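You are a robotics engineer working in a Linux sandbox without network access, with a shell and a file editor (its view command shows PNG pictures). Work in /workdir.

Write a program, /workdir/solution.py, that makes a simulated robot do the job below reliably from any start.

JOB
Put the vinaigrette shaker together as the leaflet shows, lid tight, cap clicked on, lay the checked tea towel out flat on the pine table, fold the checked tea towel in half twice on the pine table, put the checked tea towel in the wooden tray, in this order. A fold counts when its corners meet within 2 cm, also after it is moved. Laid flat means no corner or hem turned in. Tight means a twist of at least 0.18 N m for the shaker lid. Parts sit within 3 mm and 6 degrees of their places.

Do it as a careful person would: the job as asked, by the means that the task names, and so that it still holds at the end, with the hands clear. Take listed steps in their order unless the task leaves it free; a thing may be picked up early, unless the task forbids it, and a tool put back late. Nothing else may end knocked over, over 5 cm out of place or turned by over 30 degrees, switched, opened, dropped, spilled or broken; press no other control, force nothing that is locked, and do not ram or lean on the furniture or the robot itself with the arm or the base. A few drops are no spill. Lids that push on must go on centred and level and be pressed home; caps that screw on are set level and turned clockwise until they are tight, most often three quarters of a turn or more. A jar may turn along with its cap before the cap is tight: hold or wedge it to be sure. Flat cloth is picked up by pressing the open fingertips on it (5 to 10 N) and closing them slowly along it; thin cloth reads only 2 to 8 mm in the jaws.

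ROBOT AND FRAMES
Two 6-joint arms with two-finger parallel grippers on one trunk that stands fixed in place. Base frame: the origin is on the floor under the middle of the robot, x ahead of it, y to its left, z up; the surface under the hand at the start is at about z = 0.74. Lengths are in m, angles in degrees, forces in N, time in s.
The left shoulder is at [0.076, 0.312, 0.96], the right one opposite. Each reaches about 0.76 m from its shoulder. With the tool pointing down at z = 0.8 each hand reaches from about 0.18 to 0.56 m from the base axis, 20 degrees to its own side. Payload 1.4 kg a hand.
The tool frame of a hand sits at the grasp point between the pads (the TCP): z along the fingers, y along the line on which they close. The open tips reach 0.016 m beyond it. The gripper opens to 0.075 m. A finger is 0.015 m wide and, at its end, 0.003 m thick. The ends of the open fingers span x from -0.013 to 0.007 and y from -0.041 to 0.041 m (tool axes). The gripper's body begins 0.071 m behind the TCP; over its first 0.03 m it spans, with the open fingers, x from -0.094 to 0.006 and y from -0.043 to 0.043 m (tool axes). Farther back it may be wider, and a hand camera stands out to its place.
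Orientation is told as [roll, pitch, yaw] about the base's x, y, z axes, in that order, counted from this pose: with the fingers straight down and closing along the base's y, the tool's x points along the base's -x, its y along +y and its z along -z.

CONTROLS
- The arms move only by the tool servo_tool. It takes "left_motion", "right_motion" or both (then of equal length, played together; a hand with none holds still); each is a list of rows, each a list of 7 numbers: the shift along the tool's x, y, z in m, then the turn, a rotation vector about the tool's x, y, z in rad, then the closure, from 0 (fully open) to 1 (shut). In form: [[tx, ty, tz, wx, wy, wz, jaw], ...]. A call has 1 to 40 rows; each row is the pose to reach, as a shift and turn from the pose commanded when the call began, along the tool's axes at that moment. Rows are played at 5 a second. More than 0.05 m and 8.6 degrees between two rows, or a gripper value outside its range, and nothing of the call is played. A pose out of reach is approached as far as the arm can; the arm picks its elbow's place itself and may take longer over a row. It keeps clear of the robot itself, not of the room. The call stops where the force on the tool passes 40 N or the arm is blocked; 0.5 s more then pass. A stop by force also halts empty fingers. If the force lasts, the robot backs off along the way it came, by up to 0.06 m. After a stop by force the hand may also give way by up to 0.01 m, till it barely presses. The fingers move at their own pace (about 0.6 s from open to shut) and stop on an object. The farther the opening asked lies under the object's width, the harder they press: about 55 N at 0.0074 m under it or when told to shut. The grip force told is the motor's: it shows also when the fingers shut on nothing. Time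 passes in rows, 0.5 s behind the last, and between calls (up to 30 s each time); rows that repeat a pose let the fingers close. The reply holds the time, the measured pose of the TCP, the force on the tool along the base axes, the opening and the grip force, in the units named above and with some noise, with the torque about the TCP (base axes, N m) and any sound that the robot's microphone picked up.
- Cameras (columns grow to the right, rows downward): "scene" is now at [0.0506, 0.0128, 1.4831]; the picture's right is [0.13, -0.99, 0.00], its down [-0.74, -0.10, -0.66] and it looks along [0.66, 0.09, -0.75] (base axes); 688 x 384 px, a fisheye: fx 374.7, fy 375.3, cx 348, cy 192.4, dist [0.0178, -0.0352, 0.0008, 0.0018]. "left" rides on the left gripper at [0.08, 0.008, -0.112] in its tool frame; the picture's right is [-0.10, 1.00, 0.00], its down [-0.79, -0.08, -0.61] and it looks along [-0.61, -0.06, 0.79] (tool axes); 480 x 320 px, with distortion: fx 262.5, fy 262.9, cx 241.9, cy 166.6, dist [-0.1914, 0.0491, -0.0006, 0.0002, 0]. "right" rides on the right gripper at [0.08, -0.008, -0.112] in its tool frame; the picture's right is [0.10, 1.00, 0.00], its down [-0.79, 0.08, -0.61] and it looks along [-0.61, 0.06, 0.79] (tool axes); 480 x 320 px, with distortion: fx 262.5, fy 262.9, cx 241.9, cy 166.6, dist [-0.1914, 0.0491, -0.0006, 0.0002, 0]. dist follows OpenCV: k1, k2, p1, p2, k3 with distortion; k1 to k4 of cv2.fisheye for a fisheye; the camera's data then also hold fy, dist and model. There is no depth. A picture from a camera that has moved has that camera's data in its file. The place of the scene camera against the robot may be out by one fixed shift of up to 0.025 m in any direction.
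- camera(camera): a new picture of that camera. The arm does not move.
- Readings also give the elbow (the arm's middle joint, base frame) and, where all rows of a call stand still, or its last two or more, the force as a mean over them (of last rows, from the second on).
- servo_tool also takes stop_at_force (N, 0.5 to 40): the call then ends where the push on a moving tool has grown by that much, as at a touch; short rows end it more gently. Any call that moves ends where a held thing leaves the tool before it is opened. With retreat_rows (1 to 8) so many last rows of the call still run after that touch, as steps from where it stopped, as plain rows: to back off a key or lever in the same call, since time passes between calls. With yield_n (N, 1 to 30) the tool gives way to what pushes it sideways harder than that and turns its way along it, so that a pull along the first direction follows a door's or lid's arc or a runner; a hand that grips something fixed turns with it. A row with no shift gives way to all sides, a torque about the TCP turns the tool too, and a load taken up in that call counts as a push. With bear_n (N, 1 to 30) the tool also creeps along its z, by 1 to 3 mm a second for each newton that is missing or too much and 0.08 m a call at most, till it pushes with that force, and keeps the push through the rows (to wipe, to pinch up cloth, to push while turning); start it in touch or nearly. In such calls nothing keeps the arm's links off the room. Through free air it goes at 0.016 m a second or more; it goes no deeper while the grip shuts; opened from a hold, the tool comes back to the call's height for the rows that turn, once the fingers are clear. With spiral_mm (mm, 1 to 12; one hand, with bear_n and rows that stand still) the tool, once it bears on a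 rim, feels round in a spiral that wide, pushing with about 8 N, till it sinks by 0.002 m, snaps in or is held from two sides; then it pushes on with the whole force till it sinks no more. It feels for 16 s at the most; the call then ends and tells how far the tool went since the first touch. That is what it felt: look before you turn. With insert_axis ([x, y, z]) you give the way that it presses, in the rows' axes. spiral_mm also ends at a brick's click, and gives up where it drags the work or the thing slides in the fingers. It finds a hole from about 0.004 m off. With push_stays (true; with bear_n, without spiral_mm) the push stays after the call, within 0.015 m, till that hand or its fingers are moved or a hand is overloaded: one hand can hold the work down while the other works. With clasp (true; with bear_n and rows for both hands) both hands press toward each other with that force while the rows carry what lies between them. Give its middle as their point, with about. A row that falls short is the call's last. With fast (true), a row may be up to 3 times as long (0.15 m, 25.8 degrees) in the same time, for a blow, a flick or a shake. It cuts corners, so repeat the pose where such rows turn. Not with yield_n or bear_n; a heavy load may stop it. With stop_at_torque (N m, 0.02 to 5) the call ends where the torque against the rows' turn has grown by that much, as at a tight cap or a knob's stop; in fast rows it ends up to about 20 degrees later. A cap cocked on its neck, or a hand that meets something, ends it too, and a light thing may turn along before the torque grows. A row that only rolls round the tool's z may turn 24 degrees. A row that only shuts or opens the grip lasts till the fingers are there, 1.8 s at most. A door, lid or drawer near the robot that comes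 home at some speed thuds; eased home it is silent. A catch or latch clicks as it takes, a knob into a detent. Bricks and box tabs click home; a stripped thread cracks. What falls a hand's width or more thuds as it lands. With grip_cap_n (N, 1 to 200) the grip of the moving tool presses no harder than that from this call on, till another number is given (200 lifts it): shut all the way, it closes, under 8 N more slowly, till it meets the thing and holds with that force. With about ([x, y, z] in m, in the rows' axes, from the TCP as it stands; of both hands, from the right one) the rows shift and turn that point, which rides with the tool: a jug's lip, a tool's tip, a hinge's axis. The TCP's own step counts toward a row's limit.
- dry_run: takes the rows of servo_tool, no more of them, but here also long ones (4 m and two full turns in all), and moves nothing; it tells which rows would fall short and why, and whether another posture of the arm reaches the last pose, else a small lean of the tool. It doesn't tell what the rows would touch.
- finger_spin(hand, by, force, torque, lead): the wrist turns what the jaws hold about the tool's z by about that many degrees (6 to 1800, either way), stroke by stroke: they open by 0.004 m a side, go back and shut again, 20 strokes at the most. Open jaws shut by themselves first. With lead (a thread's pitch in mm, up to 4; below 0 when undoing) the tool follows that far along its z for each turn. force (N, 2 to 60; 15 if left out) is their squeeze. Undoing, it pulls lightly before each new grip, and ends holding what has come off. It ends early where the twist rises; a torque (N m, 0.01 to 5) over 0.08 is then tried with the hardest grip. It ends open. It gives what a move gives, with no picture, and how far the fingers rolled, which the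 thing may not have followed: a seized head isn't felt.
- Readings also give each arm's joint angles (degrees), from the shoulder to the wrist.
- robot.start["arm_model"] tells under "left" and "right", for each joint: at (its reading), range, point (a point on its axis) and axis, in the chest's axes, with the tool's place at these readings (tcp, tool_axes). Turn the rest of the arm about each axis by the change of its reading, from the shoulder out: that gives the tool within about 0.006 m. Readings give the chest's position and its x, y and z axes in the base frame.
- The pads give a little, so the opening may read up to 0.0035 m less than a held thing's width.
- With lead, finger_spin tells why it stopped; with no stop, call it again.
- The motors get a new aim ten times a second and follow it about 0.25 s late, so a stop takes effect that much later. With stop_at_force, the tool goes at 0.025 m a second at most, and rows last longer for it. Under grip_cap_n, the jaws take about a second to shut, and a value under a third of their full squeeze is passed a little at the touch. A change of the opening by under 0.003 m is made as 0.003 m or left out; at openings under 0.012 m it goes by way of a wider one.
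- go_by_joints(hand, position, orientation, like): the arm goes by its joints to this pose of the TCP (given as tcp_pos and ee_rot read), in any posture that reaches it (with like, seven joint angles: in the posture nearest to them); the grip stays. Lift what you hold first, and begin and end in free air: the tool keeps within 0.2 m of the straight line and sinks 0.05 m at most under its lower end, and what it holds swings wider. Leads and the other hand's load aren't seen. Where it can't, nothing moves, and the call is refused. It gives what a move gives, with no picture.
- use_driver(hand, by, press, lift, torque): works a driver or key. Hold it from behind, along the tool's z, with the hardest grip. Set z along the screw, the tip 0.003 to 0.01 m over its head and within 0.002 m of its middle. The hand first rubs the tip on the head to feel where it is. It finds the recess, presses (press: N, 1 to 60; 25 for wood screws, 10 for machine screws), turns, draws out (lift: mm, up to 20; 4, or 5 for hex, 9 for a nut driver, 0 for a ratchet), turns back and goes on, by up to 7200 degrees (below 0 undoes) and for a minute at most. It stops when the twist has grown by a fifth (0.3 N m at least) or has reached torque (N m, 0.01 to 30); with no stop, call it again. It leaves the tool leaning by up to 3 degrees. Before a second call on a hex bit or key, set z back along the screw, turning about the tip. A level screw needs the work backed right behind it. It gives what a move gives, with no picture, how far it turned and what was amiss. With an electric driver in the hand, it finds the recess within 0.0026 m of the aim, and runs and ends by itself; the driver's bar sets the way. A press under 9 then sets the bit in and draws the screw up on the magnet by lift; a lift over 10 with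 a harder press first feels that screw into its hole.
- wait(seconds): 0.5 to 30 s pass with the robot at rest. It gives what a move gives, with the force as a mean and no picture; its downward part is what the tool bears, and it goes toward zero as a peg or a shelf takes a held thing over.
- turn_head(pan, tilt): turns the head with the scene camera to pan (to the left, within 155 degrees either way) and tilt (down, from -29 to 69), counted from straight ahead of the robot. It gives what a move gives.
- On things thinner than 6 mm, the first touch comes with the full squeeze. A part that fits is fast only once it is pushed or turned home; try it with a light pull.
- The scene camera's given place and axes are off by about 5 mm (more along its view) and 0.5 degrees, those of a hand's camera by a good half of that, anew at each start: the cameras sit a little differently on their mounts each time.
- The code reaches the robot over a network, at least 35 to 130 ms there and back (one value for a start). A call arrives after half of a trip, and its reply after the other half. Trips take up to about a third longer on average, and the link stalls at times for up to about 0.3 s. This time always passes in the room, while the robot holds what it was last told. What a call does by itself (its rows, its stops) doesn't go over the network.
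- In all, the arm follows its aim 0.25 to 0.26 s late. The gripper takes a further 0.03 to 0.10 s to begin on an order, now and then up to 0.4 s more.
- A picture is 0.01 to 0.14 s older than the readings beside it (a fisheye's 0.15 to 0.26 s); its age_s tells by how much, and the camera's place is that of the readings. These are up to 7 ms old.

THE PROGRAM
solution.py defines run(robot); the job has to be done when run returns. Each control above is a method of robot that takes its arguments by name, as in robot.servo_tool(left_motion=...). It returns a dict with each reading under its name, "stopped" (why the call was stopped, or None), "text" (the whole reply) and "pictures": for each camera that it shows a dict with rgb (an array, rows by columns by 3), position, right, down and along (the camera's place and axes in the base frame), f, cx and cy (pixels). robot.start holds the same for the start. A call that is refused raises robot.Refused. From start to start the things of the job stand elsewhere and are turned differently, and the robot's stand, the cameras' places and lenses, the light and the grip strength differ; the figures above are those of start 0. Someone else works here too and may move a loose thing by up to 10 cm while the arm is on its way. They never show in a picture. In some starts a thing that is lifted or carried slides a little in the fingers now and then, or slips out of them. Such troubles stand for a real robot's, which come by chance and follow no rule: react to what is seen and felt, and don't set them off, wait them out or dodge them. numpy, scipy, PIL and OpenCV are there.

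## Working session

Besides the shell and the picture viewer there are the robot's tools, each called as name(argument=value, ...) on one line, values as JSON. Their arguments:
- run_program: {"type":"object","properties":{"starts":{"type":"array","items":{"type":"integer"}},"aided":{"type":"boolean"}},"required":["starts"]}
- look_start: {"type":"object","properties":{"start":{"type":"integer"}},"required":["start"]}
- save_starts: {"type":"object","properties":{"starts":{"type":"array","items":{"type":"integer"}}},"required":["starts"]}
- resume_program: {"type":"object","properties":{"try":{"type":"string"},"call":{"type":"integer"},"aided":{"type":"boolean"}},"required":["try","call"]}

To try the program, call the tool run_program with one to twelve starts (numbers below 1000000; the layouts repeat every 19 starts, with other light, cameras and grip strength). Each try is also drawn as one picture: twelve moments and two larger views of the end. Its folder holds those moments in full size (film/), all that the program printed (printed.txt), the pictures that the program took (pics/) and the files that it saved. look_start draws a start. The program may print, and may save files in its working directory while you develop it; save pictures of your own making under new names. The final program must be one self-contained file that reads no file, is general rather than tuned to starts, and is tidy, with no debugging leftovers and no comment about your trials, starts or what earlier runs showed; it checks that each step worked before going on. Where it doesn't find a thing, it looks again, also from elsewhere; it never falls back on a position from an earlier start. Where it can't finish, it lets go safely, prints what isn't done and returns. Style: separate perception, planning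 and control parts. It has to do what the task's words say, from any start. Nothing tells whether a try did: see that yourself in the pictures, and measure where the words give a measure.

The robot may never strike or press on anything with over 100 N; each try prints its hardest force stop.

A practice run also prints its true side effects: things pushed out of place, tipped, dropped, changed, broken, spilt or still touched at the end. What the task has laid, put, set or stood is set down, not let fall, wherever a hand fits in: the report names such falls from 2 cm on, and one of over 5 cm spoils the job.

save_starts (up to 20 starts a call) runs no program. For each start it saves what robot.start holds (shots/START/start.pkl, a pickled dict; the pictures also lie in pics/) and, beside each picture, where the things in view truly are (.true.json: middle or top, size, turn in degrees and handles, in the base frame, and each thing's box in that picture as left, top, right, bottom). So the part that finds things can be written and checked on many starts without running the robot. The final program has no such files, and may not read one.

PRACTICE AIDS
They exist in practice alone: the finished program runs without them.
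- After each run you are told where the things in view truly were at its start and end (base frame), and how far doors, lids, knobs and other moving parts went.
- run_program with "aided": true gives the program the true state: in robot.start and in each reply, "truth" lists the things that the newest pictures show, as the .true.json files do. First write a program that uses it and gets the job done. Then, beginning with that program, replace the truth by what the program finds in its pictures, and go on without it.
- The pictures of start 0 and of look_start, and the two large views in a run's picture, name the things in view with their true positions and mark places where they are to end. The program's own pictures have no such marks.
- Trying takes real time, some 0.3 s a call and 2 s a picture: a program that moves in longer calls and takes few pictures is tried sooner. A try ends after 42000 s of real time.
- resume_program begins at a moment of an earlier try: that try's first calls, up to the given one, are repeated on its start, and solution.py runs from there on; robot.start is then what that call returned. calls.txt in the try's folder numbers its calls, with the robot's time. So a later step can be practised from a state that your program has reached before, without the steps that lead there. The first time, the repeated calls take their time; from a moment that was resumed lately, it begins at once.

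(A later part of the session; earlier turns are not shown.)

```bash
cd /workdir/dev; sed -n 272,286p src/60_towel.py; cat src/32_cloth_planning.py
```

```text
        """Lifts the towel and moves the hands apart till it holds them back. Returns its length between them."""
        span = self.span() - 0.015
        self.carry({arm: [replace(station_of(arm), point=at_height(fingertips(arm), max(fingertips(arm)[2], TABLE + 0.12)))]
                    for arm in self.rig.arms}, hold=0)
        for wanted in np.arange(span, 0.68, 0.02):
            self.abreast([station], wanted, trailing, free=wanted == span)
            tension = -np.mean([arm.force @ way for arm, way in self.pull(1).items()])
            if tension > self.PULL and wanted > span:
                trace("stretched", span, wanted, self.span(), tension, towel_truth(self.rig.look() and None))  #DBG
                return self.span() - 0.001 * (tension - self.PULL)
        raise Dropped("the towel does not come taut between the hands")

    def trail(self):
        """Hangs the towel from the right hand and trails it over the table. Returns its lowest corner."""
        right, y, lower = self.rig.right, min(self.place.centre[1] + 0.17, 0.07), 0


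TIPS = vec(-0.001, 0, 0.016)
USUAL_TOWEL, NEAREST_HEM = (0.35, 0.49), 0.225
PRESS_DEPTH = 0.025


def plan_spread(layout):
    """Where the towel is to lie, with a long hem toward the robot: off the tray, and off the board if it can be."""
    options, paper = [], cKDTree(WORKTOP.points(0)[layout.leaflet][:, :2])
    tray, board = (slab.outline(0.02)[0] for slab in (layout.tray, layout.board))
    for y, yaw in itertools.product(np.arange(-0.25, 0.1, 0.005), range(-6, 7, 2)):
        spread = Slab(vec(NEAREST_HEM + 0.005 + USUAL_TOWEL[0] / 2, y), yaw, USUAL_TOWEL)
        wants = (3 * (0.03 - spread.distance(tray).min()), 0.025 - spread.distance(board).min(),
                 0.06 - paper.query(spread.outline(0.03)[0])[0].min())
        options.append((np.square(np.maximum(wants, 0)).sum() + (yaw / 300) ** 2 + (y / 30) ** 2, spread))
    return best(options)


def room_beyond(layout, spread):
    """How far from the middle of its place, away from the robot, the towel may hang without touching the leaflet."""
    paper = (WORKTOP.points(0)[layout.leaflet][:, :2] - spread.centre) @ spread.axes.T
    ahead = paper[abs(paper[:, 1]) < spread.size[1] / 2 + 0.02, 0]
    return min(ahead.min(initial=1.0) - 0.015, 0.615 - spread.centre[0])


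def lane(layout):
    """Between which values of y the pine is bare, from the tray to the board."""
    return layout.tray.corners()[:, 1].max(), layout.board.corners()[:, 1].min()


def tips_at(point, axes):
    """The tool's pose in which the fingertips stand on a point."""
    return Pose(point - axes @ TIPS + UP * 0.007 * abs(axes[2, 0]), axes)


def yaw_of(pose):
    """The yaw that a tool would have if it were swung to point down."""
    return bearing(-(rotation_between(pose.R[:, 2], -UP) @ pose.R[:, 0]))


def lean_of(pose):
    return unit(at_height(pose.R[:, 2], 0)) * angle_between(pose.R[:, 2], -UP)


@dataclass
class Station:
    """Where a hand that carries cloth is to have its fingertips, and its yaw.

    `lean` is the level vector, in degrees, along which it would like to point its fingers.
    """
    point: np.ndarray
    yaw: float
    lean: np.ndarray

    def toward(self, other, share):
        return Station(*(a + (b - a) * share for a, b in zip(vars(self).values(), vars(other).values())))

    @property
    def fingers(self):
        return rotation(np.cross(self.lean, UP)) @ -UP


UPRIGHT = np.zeros(3)


def station_of(arm):
    """The station of an arm's target. The yaw is counted on from the arm's outward bearing."""
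    pose, out = arm.target, arm.outward(arm.target.p)
    return Station(pose.to_base(TIPS), out + wrap(yaw_of(pose) - out), lean_of(pose))


@dataclass
class Grip:
    """How a hand took the cloth: its station, the bearing from there into the cloth, and how high the table read."""
    taken: Station
    inward: float
    sag: float

    def station(self, point, inward, lean=UPRIGHT):
        """The station at a point in which the cloth leaves the fingers as it did, but at the bearing `inward`."""
        turn = wrap(inward - self.inward)
        return Station(point + UP * self.sag, self.taken.yaw + turn, rotation(UP * turn) @ self.taken.lean + lean)


def subdivided(ways):
    """The ways, {arm: [Station]}, from where the arms are and in short steps that they take together."""
    ways = {arm: [station_of(arm)] + way for arm, way in ways.items()}
    counts = np.max([[math.ceil(max(norm(b.point - a.point) / 0.04, abs(b.yaw - a.yaw) / 15, 0.5))
                      for a, b in zip(way, way[1:])] for way in ways.values()], axis=0)
    return {arm: [a.toward(b, k / count) for a, b, count in zip(way, way[1:], counts) for k in range(1, count + 1)]
            for arm, way in ways.items()}


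def strain(arms, postures, stations):
    """How much {arm: joint angles} miss {arm: Station} and crowd the robot itself, as residuals."""
    residuals, postures = [], {arm: postures.get(arm, arm.goal) for arm in arms}
    for arm, station in stations.items():
        pose = arm.chain.true_pose(postures[arm], arm.errors)
        body, wrist = pose.to_base(BODY_CORNERS), pose.to_base(Chain.WRIST) - arm.chain.base
        residuals += [(pose.to_base(TIPS) - station.point) / 0.0002, wrap(yaw_of(pose) - station.yaw) / 2,
                      (pose.R[:, 2] - station.fingers) / 0.4, max(0.06 - wrist @ heading(postures[arm][0]), 0) / 0.004,
                      np.maximum(10 - np.minimum(postures[arm] - Chain.LOW, Chain.HIGH - postures[arm]), 0) / 1.5,
                      np.maximum(0.012 - body_gaps(arm.chain.balls(postures[arm])), 0) / 0.002,
                      np.maximum(0.012 - np.minimum(platform_gaps(body), body[:, 2] - TABLE - TRAY_HEIGHT), 0) / 0.002]
    return vec(*residuals, np.maximum(0.036 - arm_gaps(postures), 0) / 0.004)


def plan_carry(arms, ways):
    """The poses along {arm: [Station]}. The hands lean as far as reach and the room between them call for."""
    tracks, routes, count = subdivided(ways), {arm: [] for arm in ways}, len(ways)
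    low, high = np.tile(Chain.LOW + 2, count), np.tile(Chain.HIGH - 2, count)
    joints = np.clip(vec(*(arm.goal for arm in tracks)), low + 0.1, high - 0.1)
    for stations in zip(*tracks.values()):
        stations, last = dict(zip(tracks, stations)), joints
        joints = least_squares(lambda q: vec(strain(arms, dict(zip(tracks, q.reshape(-1, 6))), stations), (q - last) / 40),
                               last, bounds=(low, high), x_scale=10, ftol=1e-3, max_nfev=25).x
        for (arm, station), q in zip(stations.items(), joints.reshape(-1, 6)):
            routes[arm].append(arm.chain.true_pose(q, arm.errors))
            if norm(routes[arm][-1].to_base(TIPS) - station.point) > 0.03:
                raise Trouble(f"the {arm.name} arm does not reach {np.round(station.point, 2)}")
    return routes


def footing(layout, point, margin=0.008):
    """The point on the table, or on the board where that lies within a margin."""
    return at_height(point, TABLE + BOARD_HEIGHT * (layout.board.distance(point) < margin))


def plan_pinch(arms, arm, point, yaws, room, gap):
    """A pose with both fingertips level on a point, at one of the yaws, a list of (cost, yaw); or None."""
    options, point = [], footing(room.layout, point)
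    for (cost, yaw), pitch in itertools.product(yaws, (0, 8, -8, 16, -16, 24, -24, 32, -32, 40, -40)):
        pose = tips_at(point, tool_axes(yaw, pitch))
        cost += abs(pitch) / 16 + awkwardness(arm, pose, room, gap, sink=PRESS_DEPTH)
        if cost < math.inf:
            spare = min(arm_gap(arms, {arm: each}) for each in (pose, pose.raised(0.04)))
            options.append((cost + 8 * max(1 - spare / 0.04, 0) if spare > 0.005 else math.inf, pose))
    return best(options)


def astride(corner, facing=None):
    """The yaws at which the fingers stand on either side of a corner; by choice with the camera
    over the cloth if `facing` is true, and on the other side if it is false."""
    inward = bearing(corner.inward)
    return [(abs(turn) / 12 + 6 * (facing is not None and facing != (side == 180)), inward + side + turn)
            for side in (0, 180) for turn in (0, 15, -15, 30, -30, 45, -45)]


def first_corners(cloth):
    """Where to take a heap, in the order of how likely each place is one of the towel's own corners."""
    if not len(cloth.contour):
        return []
    corners = sorted(cloth.corners, key=lambda corner: (not corner.sound, corner.angle > 105, abs(corner.angle - 90) if corner.sound else -corner.tip[0]))
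    tips = [replace(tip, inward=heading(way + 180)) for way in (0, -90, 90, 180) if (tip := cloth.tip_toward(heading(way)))]
    lies_ahead = np.ptp(cloth.contour[:, 0]) > np.ptp(cloth.contour[:, 1])
    return [corner for corner in corners if corner.sound] + tips[:int(lies_ahead)] + corners + tips


def upper_half(cloth, left, right):
    """Which half lies on top when the towel trails toward the robot, doubled between corners at these two points.

    It is the one whose stripes show in the middle: 1 if its corner lies to the left, -1 to the right, 0 if unsure.
    """
    way = bearing(left - right)
    checks = (cloth.checks - (left + right)[:2] / 2) @ np.array([heading(way)[:2], heading(way + 90)[:2]]).T
    checks = checks[(abs(checks[:, 0]) < 0.13) & (checks[:, 1] < 0.08)]
    pairs = cKDTree(checks).query_pairs(1.3 * CHECK, output_type="ndarray")
    slants = np.angle((checks[pairs[:, 1]] - checks[pairs[:, 0]]) @ (1, 1j), deg=True) % 180
    families = [slants[abs(slants - middle) < 30] for middle in (45, 135)]
    if min(map(len, families)) < 4:
        return 0
    skew = 180 - sum(map(np.median, families))
    trace("upper", skew)  #DBG
    return int(np.sign(skew)) if abs(skew) > 4 else 0


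def third_corner(cloth, held, upper):
    """The corner of the upper half when the towel is doubled between two hands at {arm: point}.

    Returns the arm that a short hem joins to it, and the corner; None if it does not show.
    """
    options = []
    for corner, (arm, other) in itertools.product(cloth.corners, itertools.permutations(held)):
        if arm.side != -upper and 0.38 < norm(corner.tip - held[other]) < 0.49 and 0.18 < norm(corner.tip - held[arm]) < 0.36:
            run = len(cloth.run_to(corner).points)
            trace("third", arm.name, round(corner.angle), corner.sound, run, near_truth(corner.tip, 0.03))  #DBG
            options.append((-run if run >= (4 if upper else 18) else math.inf, (arm, corner)))
    return best(options)


def plan_landing(arms, arm, station, onward, room):
    """The station, leant so that both fingertips stand level on the table and can go on by a shift."""
    pose = plan_pinch(arms, arm, station.point + onward, [(abs(turn) / 8, station.yaw + turn) for turn in (0, 15, -15, 30, -30)], room, 0.05)
    if pose is None:
        return station
    return Station(station.point, station.yaw + wrap(yaw_of(pose) - station.yaw), lean_of(pose))


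def plan_setting_down(layout, stations):
    """The ways on which hands at {arm: Station} draw a towel to the middle of the bare pine."""
    middle, points = np.mean(lane(layout)), [station.point for station in stations.values()]
    half = min(norm(points[0] - points[-1]) / 2, 0.2)
    asides = (half, half) if len(points) > 1 else (-0.08, 0.1)
    return {arm: [replace(station, point=at_height(station.point, max(station.point[2], TABLE + 0.12)))]
            + [Station(vec(x, middle + arm.side * aside, TABLE + height), np.clip(station.yaw, -70, 70), UPRIGHT)
               for x, aside, height in zip((0.34, 0.46), asides, (0.3, 0.08))] for arm, station in stations.items()}


@dataclass
class Ridge:
    """Where a hand gathers a sheet along its edge: at a spot counted from the middle, and `inset` in from there at the
    bearing `inward` from the sheet's axis. The fingers point `pitch` degrees, give or take `leeway`, into the cloth."""
    spot: np.ndarray
    inward: float
    inset: float = 0.012
    pitch: float = 0
    leeway: float = 22


def plan_ridge(arm, point, inward, room, gap, pitch, leeway):
    """A pose that gathers the cloth along a hem, with the fingers pointing about `pitch` into the cloth; or None."""
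    poses = [(lean * side, tips_at(footing(room.layout, point), tool_axes(inward + 90 - 90 * side, lean)))
             for side in (1, -1) for lean in range(-42, 43, 3)]
    return best((((lean - pitch) / leeway) ** 2 + 0.5 * awkwardness(arm, pose, room, gap, sink=PRESS_DEPTH), pose) for lean, pose in poses)


def plan_stroke(arms, arm, corner, room, gap):
    """The poses of fingertips that start on the cloth and turn a raised corner outward and down; or None."""
    yaws = [(abs(turn) / 45, arm.outward(corner.tip) + turn) for turn in range(-90, 91, 15)]
    for last in (0.012, 0.02):
        end = corner.tip + corner.inward * last
        if pose := plan_pinch(arms, arm, end, yaws, room, gap):
            arc = (0.06, 0), (0.058, 0.005), (0.046, 0.006), (0.037, 0.014), (0.027, 0.018), (last + 0.005, 0.014), (last, 0.007), (last, 0)
            return [pose.shifted(footing(room.layout, corner.tip + corner.inward * inside, 0.02 if height else 0.008)
                                 - footing(room.layout, end) + UP * height) for inside, height in arc]
    return None


def plan_view(arms, arm, point, room, way=-UP):
    """The pose from which a hand's camera sees a point over its fingertips, as nearly along `way` as it can; or None."""
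    ray, options = arm.mount.R @ unit(vec(0, -0.33, 1)), []
    for slant, spin in itertools.product(range(-20, 51, 10), range(0, 360, 15)):
        sight = rotation(np.cross(heading(arm.outward(point)), UP) * slant) @ way
        axes = rotation(sight * spin) @ rotation_between(ray, sight)
        pose = Pose(point - 0.21 * sight - axes @ arm.mount.p, axes)
        cost = abs(slant) / 4 + awkwardness(arm, pose, room, WIDEST, 0.02)
        if cost < math.inf and arm_gap(arms, {arm: pose}) > 0.03:
            options.append((cost, pose))
    return best(options)


def giving_way(arms, holder, other, poses):
    """The pose in which a hand keeps its fingertips where they are and leaves the other arm room for its poses."""
    stations, postures = {holder: station_of(holder)}, [other.joints_for(pose) for pose in poses]
    fit = least_squares(lambda q: vec(*(strain(arms, {holder: q, other: posture}, stations) for posture in postures)),
                        np.clip(holder.goal, Chain.LOW + 2.1, Chain.HIGH - 2.1), bounds=(Chain.LOW + 2, Chain.HIGH - 2),
                        x_scale=10, ftol=1e-3, max_nfev=40)
    return holder.chain.true_pose(fit.x, holder.errors)


def rolled(pose, angle):
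    """The pose, tipped about its fingertips so that one finger comes down and the other goes up."""
    return pose.turned(rotation(unit(np.cross(pose.R[:, 1], UP)) * angle), pose.to_base(TIPS))


def draping(height, tension):
    """How far short of its end a hand is that holds cloth at this height, with the weight of `tension` pulling it back."""
    hanging = math.sqrt(height * height + 2 * height * tension)
    return hanging - tension * math.asinh(hanging / tension)


def laying(drop, drag, doubt=0.02, floor=0.008, grip=0.4):
    """The (distance from the end, height) stations of hands that lay out cloth which hangs `drop` below them.

    They glide in at a shallow angle, so that the table draws the hem out instead of turning it under,
    and then go `drag` farther than the cloth is long, so that it stays taut.
    """
    glide = [(-4 * doubt - 0.005, drop + doubt), (-4 * doubt, drop + doubt - 0.01), (0, drop - doubt - 0.01)]
    stations = [(ahead - drop - drag, height) for ahead, height in glide]
    for height in np.arange(drop - doubt - 0.035, floor + 0.017, -0.025):
        ahead = -drag * math.sqrt(height / drop) - draping(height, grip * (drop - height))
        stations.append((max(ahead, stations[-1][0]), height))
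    return stations + [(0, floor)]
```

```bash
cd /workdir/dev; cat src/26_cloth.py; cat y3.py y4.py mk.sh
```

```text
CLOTH = Grid((0.15, 0.72), (-0.76, 0.5), 0.002)
CLOTH_LEVEL = TABLE + 0.002
CHECK = 0.04


@dataclass
class Corner:
    """A corner of the cloth's outline: its tip, its bisector and the angle between its sides.

    It is `sound` if it lies flat and the stripes run along its sides, so that it is one of the towel's own.
    """
    tip: np.ndarray
    inward: np.ndarray
    angle: float = 180
    sound: bool = False


def contour_of(mask, grid):
    """The outline of a mask, anticlockwise, with a point every millimetre."""
    contours, _ = cv2.findContours(mask.astype(np.uint8), cv2.RETR_EXTERNAL, cv2.CHAIN_APPROX_NONE)
    if not contours or cv2.contourArea(max(contours, key=len)) * grid.cell ** 2 < 4e-4:
        return np.zeros((0, 2))
    points = ndimage.gaussian_filter1d(grid.place(max(contours, key=len)[:, 0, ::-1]), 1.2, axis=0, mode="wrap")
    points = np.vstack([points, points[:1]])
    marks = np.r_[0, np.cumsum(norm(np.diff(points, axis=0)))]
    points = np.array([np.interp(np.arange(0, marks[-1], 0.001), marks, column) for column in points.T]).T
    return points if cross2(points, np.roll(points, -1, 0)).sum() > 0 else points[::-1]


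def line_through(points):
    """A point on the line that fits the points best, and its direction from first to last."""
    way = np.linalg.svd(points - points.mean(0), full_matrices=False)[2][0]
    return points.mean(0), way * np.sign(way @ (points[-1] - points[0]))


def corners_of(contour, reach=35, bluntest=130):
    """The jutting corners of a contour, judged by `reach` millimetres of each side."""
    if len(contour) < 3 * reach:
        return []
    back, ahead = (unit(np.roll(contour, shift, 0) - contour) for shift in (reach, -reach))
    angles = np.degrees(np.arctan2(cross2(ahead, back), (ahead * back).sum(1))) % 360
    corners = []
    for index in np.flatnonzero((angles == ndimage.minimum_filter1d(angles, reach + 1, mode="wrap")) & (angles < bluntest)):
        (a, u), (b, v) = (line_through(contour.take(index + way * np.arange(6, reach + 1), 0, mode="wrap"))
                          for way in (1, -1))
        tip = a + u * cross2(b - a, v) / max(cross2(u, v), 1e-6)
        if norm(tip - contour[index]) > 0.008:
            tip, u, v = contour[index], ahead[index], back[index]
        corners.append(Corner(vec(tip, TABLE), vec(unit(u + v), 0), angle_between(u, v)))
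    return corners


def checks_in(red, mask, grid):
    """The middles of the red squares in which the towel's stripes cross."""
    red = ndimage.gaussian_filter(red, 0.0028 / grid.cell)
    peaks = np.argwhere((red == ndimage.maximum_filter(red, round(0.016 / grid.cell) | 1)) & mask & (red > 0.2))
    peaks = peaks[((peaks > 0) & (peaks < np.array(red.shape) - 1)).all(1)]
    if not len(peaks):
        return np.zeros((0, 2))
    peaks = peaks[red[tuple(peaks.T)] > 0.62 * np.percentile(red[tuple(peaks.T)], 80)]
    middle = red[tuple(peaks.T)]
    sides = np.array([[red[tuple((peaks + way * step).T)] for step in np.eye(2, dtype=int)] for way in (-1, 1)])
    return grid.place(peaks + ((sides[1] - sides[0]) / np.maximum(4 * middle - 2 * sides.sum(0), 1e-6)).T)


class Weave:
    """A run of checks that belong to one unbroken piece of the cloth, grown from one of them.

    `weft` holds their places on the cloth itself and `points` those on the table.
    """

    def __init__(self, checks, seed, yaw, slack=0.007):
        self.weft, self.points = np.zeros((0, 2)), np.zeros((0, 2))
        if not len(checks):
            return
        tree, self.axes = cKDTree(checks), np.array([heading(yaw)[:2], heading(yaw + 90)[:2]])
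        taken = {(0, 0): tree.query(seed[:2])[1]}
        while len(taken) > len(self.points):
            self.weft, self.points = CHECK * np.array(list(taken)), checks[list(taken.values())]
            for cell in sorted({(i + a, j + b) for i, j in taken for a, b in ((1, 0), (-1, 0), (0, 1), (0, -1))} - set(taken)):
                miss, index = tree.query(self.place(CHECK * vec(cell)))
                if miss < slack and index not in taken.values():
                    taken[cell] = index

    def _near(self, spot):
        """The affine map from the cloth to the table that holds about a spot on the cloth."""
        offsets = self.weft - spot
        weights = 1 / (1 + (norm(offsets) / 0.05) ** 4)
        design = np.c_[offsets, np.ones(len(offsets))]
        stiff = np.diag([1, 1, 0]) * 2e-4 * weights.max()
        return np.linalg.solve(design.T * weights @ design + stiff,
                               design.T * weights @ self.points + stiff[:, :2] @ self.axes)

    def place(self, spot):
        """Where a spot of the cloth lies on the table."""
        return self._near(spot)[2]

    def spot(self, place):
        """Which spot of the cloth lies at a place on the table."""
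        spot = self.weft[np.argmin(norm(self.points - place[:2]))]
        for _ in range(2):
            local = self._near(spot)
            spot = spot + np.linalg.solve(local[:2].T, place[:2] - local[2])
        return spot


class Cloth:
    """The towel as one view shows it, taken to lie on the table."""

    def __init__(self, view, layout, grid=CLOTH):
        colours = Colours(view)
        self.grid, self.mask = grid, layout.towel(view, grid)
        self.contour = contour_of(self.mask, grid)
        self.area = self.mask.sum() * grid.cell ** 2
        self.checks = checks_in(view.from_above(colours.red, grid, CLOTH_LEVEL), self.mask, grid)
        shown = view.from_above((~colours.dark).astype(np.float32), grid) > 0.9
        shown[[0, -1]] = shown[:, [0, -1]] = False
        self.shown = grown(shown, -round(0.006 / grid.cell))
        self.corners = [replace(corner, sound=self._sound(corner)) for corner in corners_of(self.contour) if self.shows(corner.tip[None])[0]]

    def _sound(self, corner):
        near, yaw = self.checks[norm(self.checks - (corner.tip + corner.inward * 0.045)[:2]) < 0.065], bearing(corner.inward) + 45
        return (abs(corner.angle - 92) < 25 and len(Weave(near, corner.tip + corner.inward * 0.035, yaw).points) > 3
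                and abs(weave_yaw(near, yaw) - yaw) < 14)

    def run_to(self, corner):
        """The unbroken run of checks that ends at a corner."""
        return Weave(self.checks, corner.tip + corner.inward * 0.035, bearing(corner.inward) + 45)

    def shows(self, points):
        """Which of the points are in the picture and not behind a gripper."""
        return ndimage.map_coordinates(self.shown, self.grid.cells(points).T, order=0)

    def corner_near(self, guess, within):
        """The corner that is most like an expected one, or None."""
        return best((norm(corner.tip - guess.tip) + angle_between(corner.inward, guess.inward) / 3000, corner)
                    for corner in self.corners
                    if norm(corner.tip - guess.tip) < within and angle_between(corner.inward, guess.inward) < 60)

    def edge_offset(self, start, along, outward, span, within=0.02):
        """How far the outline lies outward of an expected edge, over a span of its length; or None."""
        offsets = self.contour - start[:2]
        course = unit(np.roll(self.contour, -5, 0) - np.roll(self.contour, 5, 0))
        on_edge = (abs(offsets @ along[:2] - np.mean(span)) < np.ptp(span) / 2) & (abs(offsets @ outward[:2]) < within)
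        on_edge &= (cross2(outward, course) > 0.85) & self.shows(self.contour)
        return np.median(offsets[on_edge] @ outward[:2]) if on_edge.sum() > 8 else None

    def tip_toward(self, way, near=None, within=1.0):
        """The part of the outline that juts out farthest this way, or None."""
        points = self.contour if near is None else self.contour[norm(self.contour - near[:2]) < within]
        if not len(points):
            return None
        tip = vec(points[np.argmax(points @ way[:2])], TABLE)
        cells = self.grid.points(TABLE)[self.mask]
        return Corner(tip, unit(cells[norm(cells - tip) < 0.035].mean(0) - tip))

    def corner_toward(self, way, near=None, within=1.0):
        """The corner that points this way; failing that the outline's blunt tip; or None."""
        tip = self.tip_toward(way, near, within)
        return tip and (self.corner_near(Corner(tip.tip, -way), 0.03) or tip)

    def top(self):
        """The largest run of checks, which is that of the layer on top."""
        weaves, seeds = [Weave(self.checks[:0], None, 0)], self.checks
        while len(seeds) > 3 and len(weaves) < 9:
            seed = seeds[np.argmin(norm(seeds - seeds.mean(0)))]
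            weaves.append(Weave(self.checks, seed, weave_yaw(self.checks[norm(self.checks - seed) < 0.065], 0), 0.005))
            seeds = seeds[cKDTree(weaves[-1].points).query(seeds)[0] > 0]
        return max(weaves, key=lambda weave: len(weave.points))


def weave_yaw(checks, about):
    """The bearing of the stripes that run nearest to the bearing `about`."""
    pairs = cKDTree(checks).query_pairs(1.15 * CHECK, output_type="ndarray")
    steps = (checks[pairs[:, 1]] - checks[pairs[:, 0]]) @ (1, 1j)
    return about + wrap(np.angle((steps ** 4).sum(), deg=True) / 4 - about, 90)


class Sheet:
    """Cloth that lies as a rectangle, open or folded, measured on the weave of its top layer."""

    def __init__(self, cloth, yaw):
        if len(cloth.checks) < 9:
            raise Trouble("the towel's checks do not show")
        self.cloth, self.yaw = cloth, weave_yaw(cloth.checks, yaw)
        self.weave = Weave(cloth.checks, cloth.checks.mean(0), self.yaw)
        rim = np.array([self.weave.spot(point) for point in cloth.contour[::3]])
        low, high = np.percentile(rim, (4, 96), axis=0)
        shares = (2 * rim - low - high) / (high - low)
        low, high = np.array([[np.median(rim[side * shares[:, axis] >= abs(shares).max(1), axis]) for axis in (0, 1)]
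                              for side in (-1, 1)])
        self.middle, self.size = (low + high) / 2, high - low
        self.rim = rim - self.middle

    def at(self, along, across):
        """Where the spot lies that is so far from the middle, along the stripes of `yaw` and to their left."""
        return vec(self.weave.place(self.middle + (along, across)), TABLE)

    def half(self, axis):
        """Half of the sheet's true length along one of its axes."""
        end = np.eye(2)[axis] * self.size / 2
        return norm(self.at(*end) - self.at(*-end)) / 2

    def corner(self, along, across):
        """The corner that lies to these sides, 1 or -1, of the middle."""
        return Corner(self.at(*self.size / 2 * (along, across)), -heading(self.yaw + bearing((along, across))), 90, True)

    def sides(self):
        """How long the shorter of the two sides along each axis is."""
        tips = np.array([[self.corner(along, across).tip for across in (-1, 1)] for along in (-1, 1)])
        return vec(*(norm(np.diff(tips, axis=axis)).min() for axis in (0, 1)))

    def raggedness(self):
        """How far the outline falls short of the rectangle at most, at a side or at a corner."""
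        corners = np.array(list(itertools.product((-0.5, 0.5), repeat=2))) * self.size
        return max(-(abs(self.rim) - self.size / 2).max(1).min(), cKDTree(self.rim).query(corners)[0].max())

    def seen_again(self, spot, cloth):
        """Where a spot, counted from the middle, lies in a closer view of the cloth; None if that view differs."""
        if len(cloth.checks) < 4:
            return None
        misses, matches = cKDTree(cloth.checks).query(self.weave.points)
        anchor = np.argmin(norm(self.weave.points - self.at(*spot)[:2]) + 2 * misses)
        weave = Weave(cloth.checks, cloth.checks[matches[anchor]], self.yaw)
        if len(weave.points) < 4 or misses[anchor] > 0.024:
            return None
        return vec(weave.place(self.middle + spot - self.weave.weft[anchor]), TABLE)


def patch(point, reach=0.1):
    return Grid((point[0] - reach, point[0] + reach), (point[1] - reach, point[1] + reach), 0.001)
class OutOfTime(BaseException): pass
BUDGET=[900]; CYC=[0]; _mark=mark
def now(): return next((c[2]['time'] for c in LOG['calls'][::-1] if 'time' in c[2]),0)
def mark(name,job):
    _mark('abcdefghijklmnop'[CYC[0]]+name,job)
    if name.startswith('laid'):
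        o=TRUTH['checked tea towel']['lies_open']
        if now()>BUDGET[0]-(0 if o>0.94 else 100 if o>0.75 else 250): raise OutOfTime
RNG=np.random.default_rng(1)
def pick(*a): return a[RNG.integers(len(a))]
ORD=[np.arange(4)]
def order():
    a=C(); ORD[0]=np.argsort((a[:,0]>a[:,0].mean())*2+(a[:,1]<a[:,1].mean()))
def rel(way):
    c=C()[ORD[0]]; return np.c_[c@np.array([heading(way),heading(way+90)]).T,c[:,2]-TABLE]
def terse(*a): return str(a).replace(',','').replace("'",'')[1:-1]
def one(way=80):
    c=rel(way); return terse(mm((c[0]-c[1])[:2]),mm((c[2]-c[3])[:2]),'z',mm(c[:,2]))
def two(way=-35):
    c=rel(way)[[1,0,2,3]]; return terse(mm((c[1:]-c[0])[:,:2]),'z',mm(c[:,2]),'max',mm(norm(c[:,None]-c).max()))
def looks(job,tip,inward):
    with contextlib.suppress(Trouble): job.close_look(tip)
    park(job.rig)
def pats(job,S,*which):
    for w in which:
        c=S.corner(*w); arm=min(job.rig.arms,key=lambda a:norm(c.tip-a.chain.base))
        if norm(job.rig.other(arm).target.p-parking(job.rig.other(arm)).p)>0.05: park(job.rig,job.rig.other(arm))
        job.pat({arm:c})
    park(job.rig)
def lay(job,span,geo,word,show,n,pull):
    for k in range(n):
        o=dict(back=pick(15,45),drag=pick(0.0,0.02,0.05),doubt=pick(0.01,0.02),floor=pick(0.004,0.014),grip=pick(0.15,0.4,0.9))
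        if k==n-1: o=dict(back=40,drag=0.025,doubt=0.015,floor=0.008,grip=0.4)
        job.lay_doubled(span,*geo,pull,**o,again=k>0); trace(word,k,*o.values(),show())
def F1(job,S):
    job.RIDGE_GAP,job.RIDGE_FORCE=pick(0.056,0.074),11; geo=job.take_across(S); pull=pick(1.5,4)
    span=job.lift_doubled(geo[0]+0.045,pull); lay(job,span,geo,'lay1',one,4,pull)
    job.leave_crease(80,0.05); S=Sheet(job.survey(),0); trace('fold1',job.RIDGE_GAP,pull,mm(S.size),one(),level=0); mark('fold1',job)
    if pick(0,1):
        pats(job,S,(-1,1),(1,1)); S=Sheet(job.survey(),0); trace('iron1',mm(S.size),one(),level=0); mark('iron1',job)
    return S
def F2(job,S):
    job.RIDGE_GAP,job.RIDGE_FORCE=0.074,pick(12,20); o=dict(inset=pick(0.006,0.012),pitch=27); geo=job.take_again(S,**o); pull=pick(1,3)
    span=job.lift_doubled(geo[0]+0.045,pull); lay(job,span,geo,'lay2',two,4,pull); wipe=pick(0,0.05)
    job.leave_crease(-35,wipe); S=Sheet(job.survey(),-35); trace('fold2',job.RIDGE_FORCE,o['inset'],pull,wipe,mm(S.size),two(),level=0); mark('fold2',job)
    pats(job,S,(1,-1)); S=Sheet(job.survey(),-35); trace('iron2',mm(S.size),two(),level=0)
    pats(job,S,(-1,-1)); S=Sheet(job.survey(),-35); trace('pat2',mm(S.size),two(),level=0); mark('pat2',job)
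    c=S.corner(-1,-1); looks(job,c.tip+c.inward*0.02,c.inward); return S
def cycle(job,*hints):
    S=job.spread(*hints); order(); mark('flat',job); trace('flat',round(now()),ORD[0][0],terse(mm(C()[:,2]-TABLE),*sides()[1:6:2]),level=0)
    S=F2(other(job,Folder),F1(other(job,Folder),S))
    return [S.corner(-1,-1)]
def towels(job):
    hints=[]
    with contextlib.suppress(OutOfTime):
        for CYC[0] in range(12):
            try: hints=cycle(job,*hints)
            except Trouble as t:
                trace('TROUBLE',str(t)[:60],traceback.extract_tb(t.__traceback__)[3].name,level=0); hints=[]
                job.grips={a:Grip(station_of(a),0,0) for a in job.rig.arms if a.gap<0.004}; job.free_hands()
def body(robot):
    global RNG
    RNG=np.random.default_rng(int(robot.start['pictures']['scene']['rgb'].sum()))
    rig=Rig(robot); layout,views=calibrate(rig); job=ShakerJob(rig,layout,views); arm=rig.left
    for kind in sorted(job.parts,key=lambda k:not k.tall):
        if kind in job.parts and plan_spread(layout).distance(job.parts[kind].middle)<0.03+0.07*kind.tall:
            try:
                part=job.upright(kind); job.pick(kind,plan_grasp(arm,part,job.room(kind))); job.put(standing(kind,plan_stand(arm,job.room())))
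            except Trouble as t: trace('clearing',t); job.free_hands()
    park(rig); PARTS[0]=job.parts; trace('cleared',now()); towels(Spreader(rig,layout,job.parts.values()))
RNG=np.random.default_rng(1)
def pick(*a): return a[RNG.integers(len(a))]
ORD=[np.arange(4)]
def order():
    a=C(); ORD[0]=np.argsort((a[:,0]>a[:,0].mean())*2+(a[:,1]<a[:,1].mean()))
def rel(way):
    c=C()[ORD[0]]; return np.c_[c@np.array([heading(way),heading(way+90)]).T,c[:,2]-TABLE]
def terse(*a): return str(a).replace(',','').replace("'",'')[1:-1]
def one(way=80):
    c=rel(way); return terse(mm((c[0]-c[1])[:2]),mm((c[2]-c[3])[:2]),'z',mm(c[:,2]))
def two(way=-35):
    c=rel(way)[[1,0,2,3]]; return terse(mm((c[1:]-c[0])[:,:2]),'z',mm(c[:,2]),'max',mm(norm(c[:,None]-c).max()))
C0=[None,0]
def st(job,word,look=True):
    if look: job.rig.look(job.rig.right)
    d=(rel(C0[1])-C0[0])[[1,0,3,2]]*np.c_[[1,1,-1,-1],np.ones((4,2))]; R=job.rig.right
    trace(word,terse(mm(R.opening),mm(job.rig.left.opening),round(R.force[2]),'u',mm(d[:,0]),'v',mm(d[:,1]),'slip',mm(d[::2,0]-d[1::2,0])),level=0)
def G(job,force=12,gap=0.074,inset=0.02,pitch=10,steps=(0.06,0.045,0.03,0.02,0.013,0),rows=3,rise=0,cap=200,pull=3,wipe=0,show=True):
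    rig=job.rig; S=Sheet(job.survey(),0); a=C(); ORD[0]=np.lexsort((a[:,2],a[:,0]>a[:,0].mean())); C0[:]=rel(S.yaw),S.yaw
    def pinch(inwards,sags):
        for g in steps:
            job.work_jaws({a:a.target for a in rig.arms},g,rows=rows); st(job,g)
        if steps[-1]:
            rig.straight({a:a.pose.raised(rise) for a in rig.arms},pace=0.006); st(job,'risen')
            with contextlib.suppress(Dropped): rig.grip(rig.arms,0,hold=6,grip_cap_n=cap)
            st(job,'shut')
        else: rig.straight({a:a.pose.raised(0.006) for a in rig.arms},pace=0.01); st(job,'up')
        job.grips.update({arm:Grip(station_of(arm),inward,sags[arm]) for arm,inward in inwards.items()})
    job.pinch=pinch; job.RIDGE_GAP,job.RIDGE_FORCE=gap,force; drop,crease,way=job.take_again(S,inset,pitch); drop+=rise
    for h in (0.09,)*show: job.lift_doubled(h,pull); st(job,h)
    span=job.lift_doubled(drop+0.045,pull)
    job.lay_doubled(span,drop,crease,way,pull,40,0.04,0.015); trace('lay',two(),level=0)
    job.leave_crease(way,wipe); S=Sheet(job.survey(),way); trace('fold2',mm(S.size),two(),level=0); mark('fold2',job)
def take(job,force=14,inset=0.02,pitch=10,shift=(0,0),gap=0.074):
    rig=job.rig; S=Sheet(job.survey(),0); a=C(); ORD[0]=np.lexsort((a[:,2],a[:,0]>a[:,0].mean())); C0[:]=rel(S.yaw),S.yaw
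    job.RIDGE_GAP,job.RIDGE_FORCE=gap,force; drop,crease,way=job.take_again(S,inset,pitch,shift); st(job,'held',False)
    return job.lift_doubled(drop+0.045,3),drop
def lays(job,span,drop,*options):
    last=None
    for way,crease,o in options:
        o=dict(dict(back=40,drag=0.03,doubt=0.015),**o)
        if last and last!=way: job.lift_doubled(drop+0.06,3)
        job.lay_doubled(span,drop,vec(crease),way,3,again=last==way,**o); last=way
        hang=[l for l in LOG['lines'] if '] hanging' in l][-1]; z=np.array(eval(hang[hang.index('[[') :-3]))[ORD[0]][[1,0,2,3],2]
        trace('lay',way,terse(*o.values()),'hang',z,two(way),level=0)
#!/bin/bash
# mk.sh LIB CLASS 'body' RUN:CHECKPOINT...
cd /workdir/dev; cat $1 > /tmp/x.py; printf 'def body(robot):\n    job=resume(robot,%s); rig=job.rig; L,R=rig.arms\n    %s\n' "$2" "$3" >> /tmp/x.py; shift 3; python3 build.py /tmp/x.py "$@"
```

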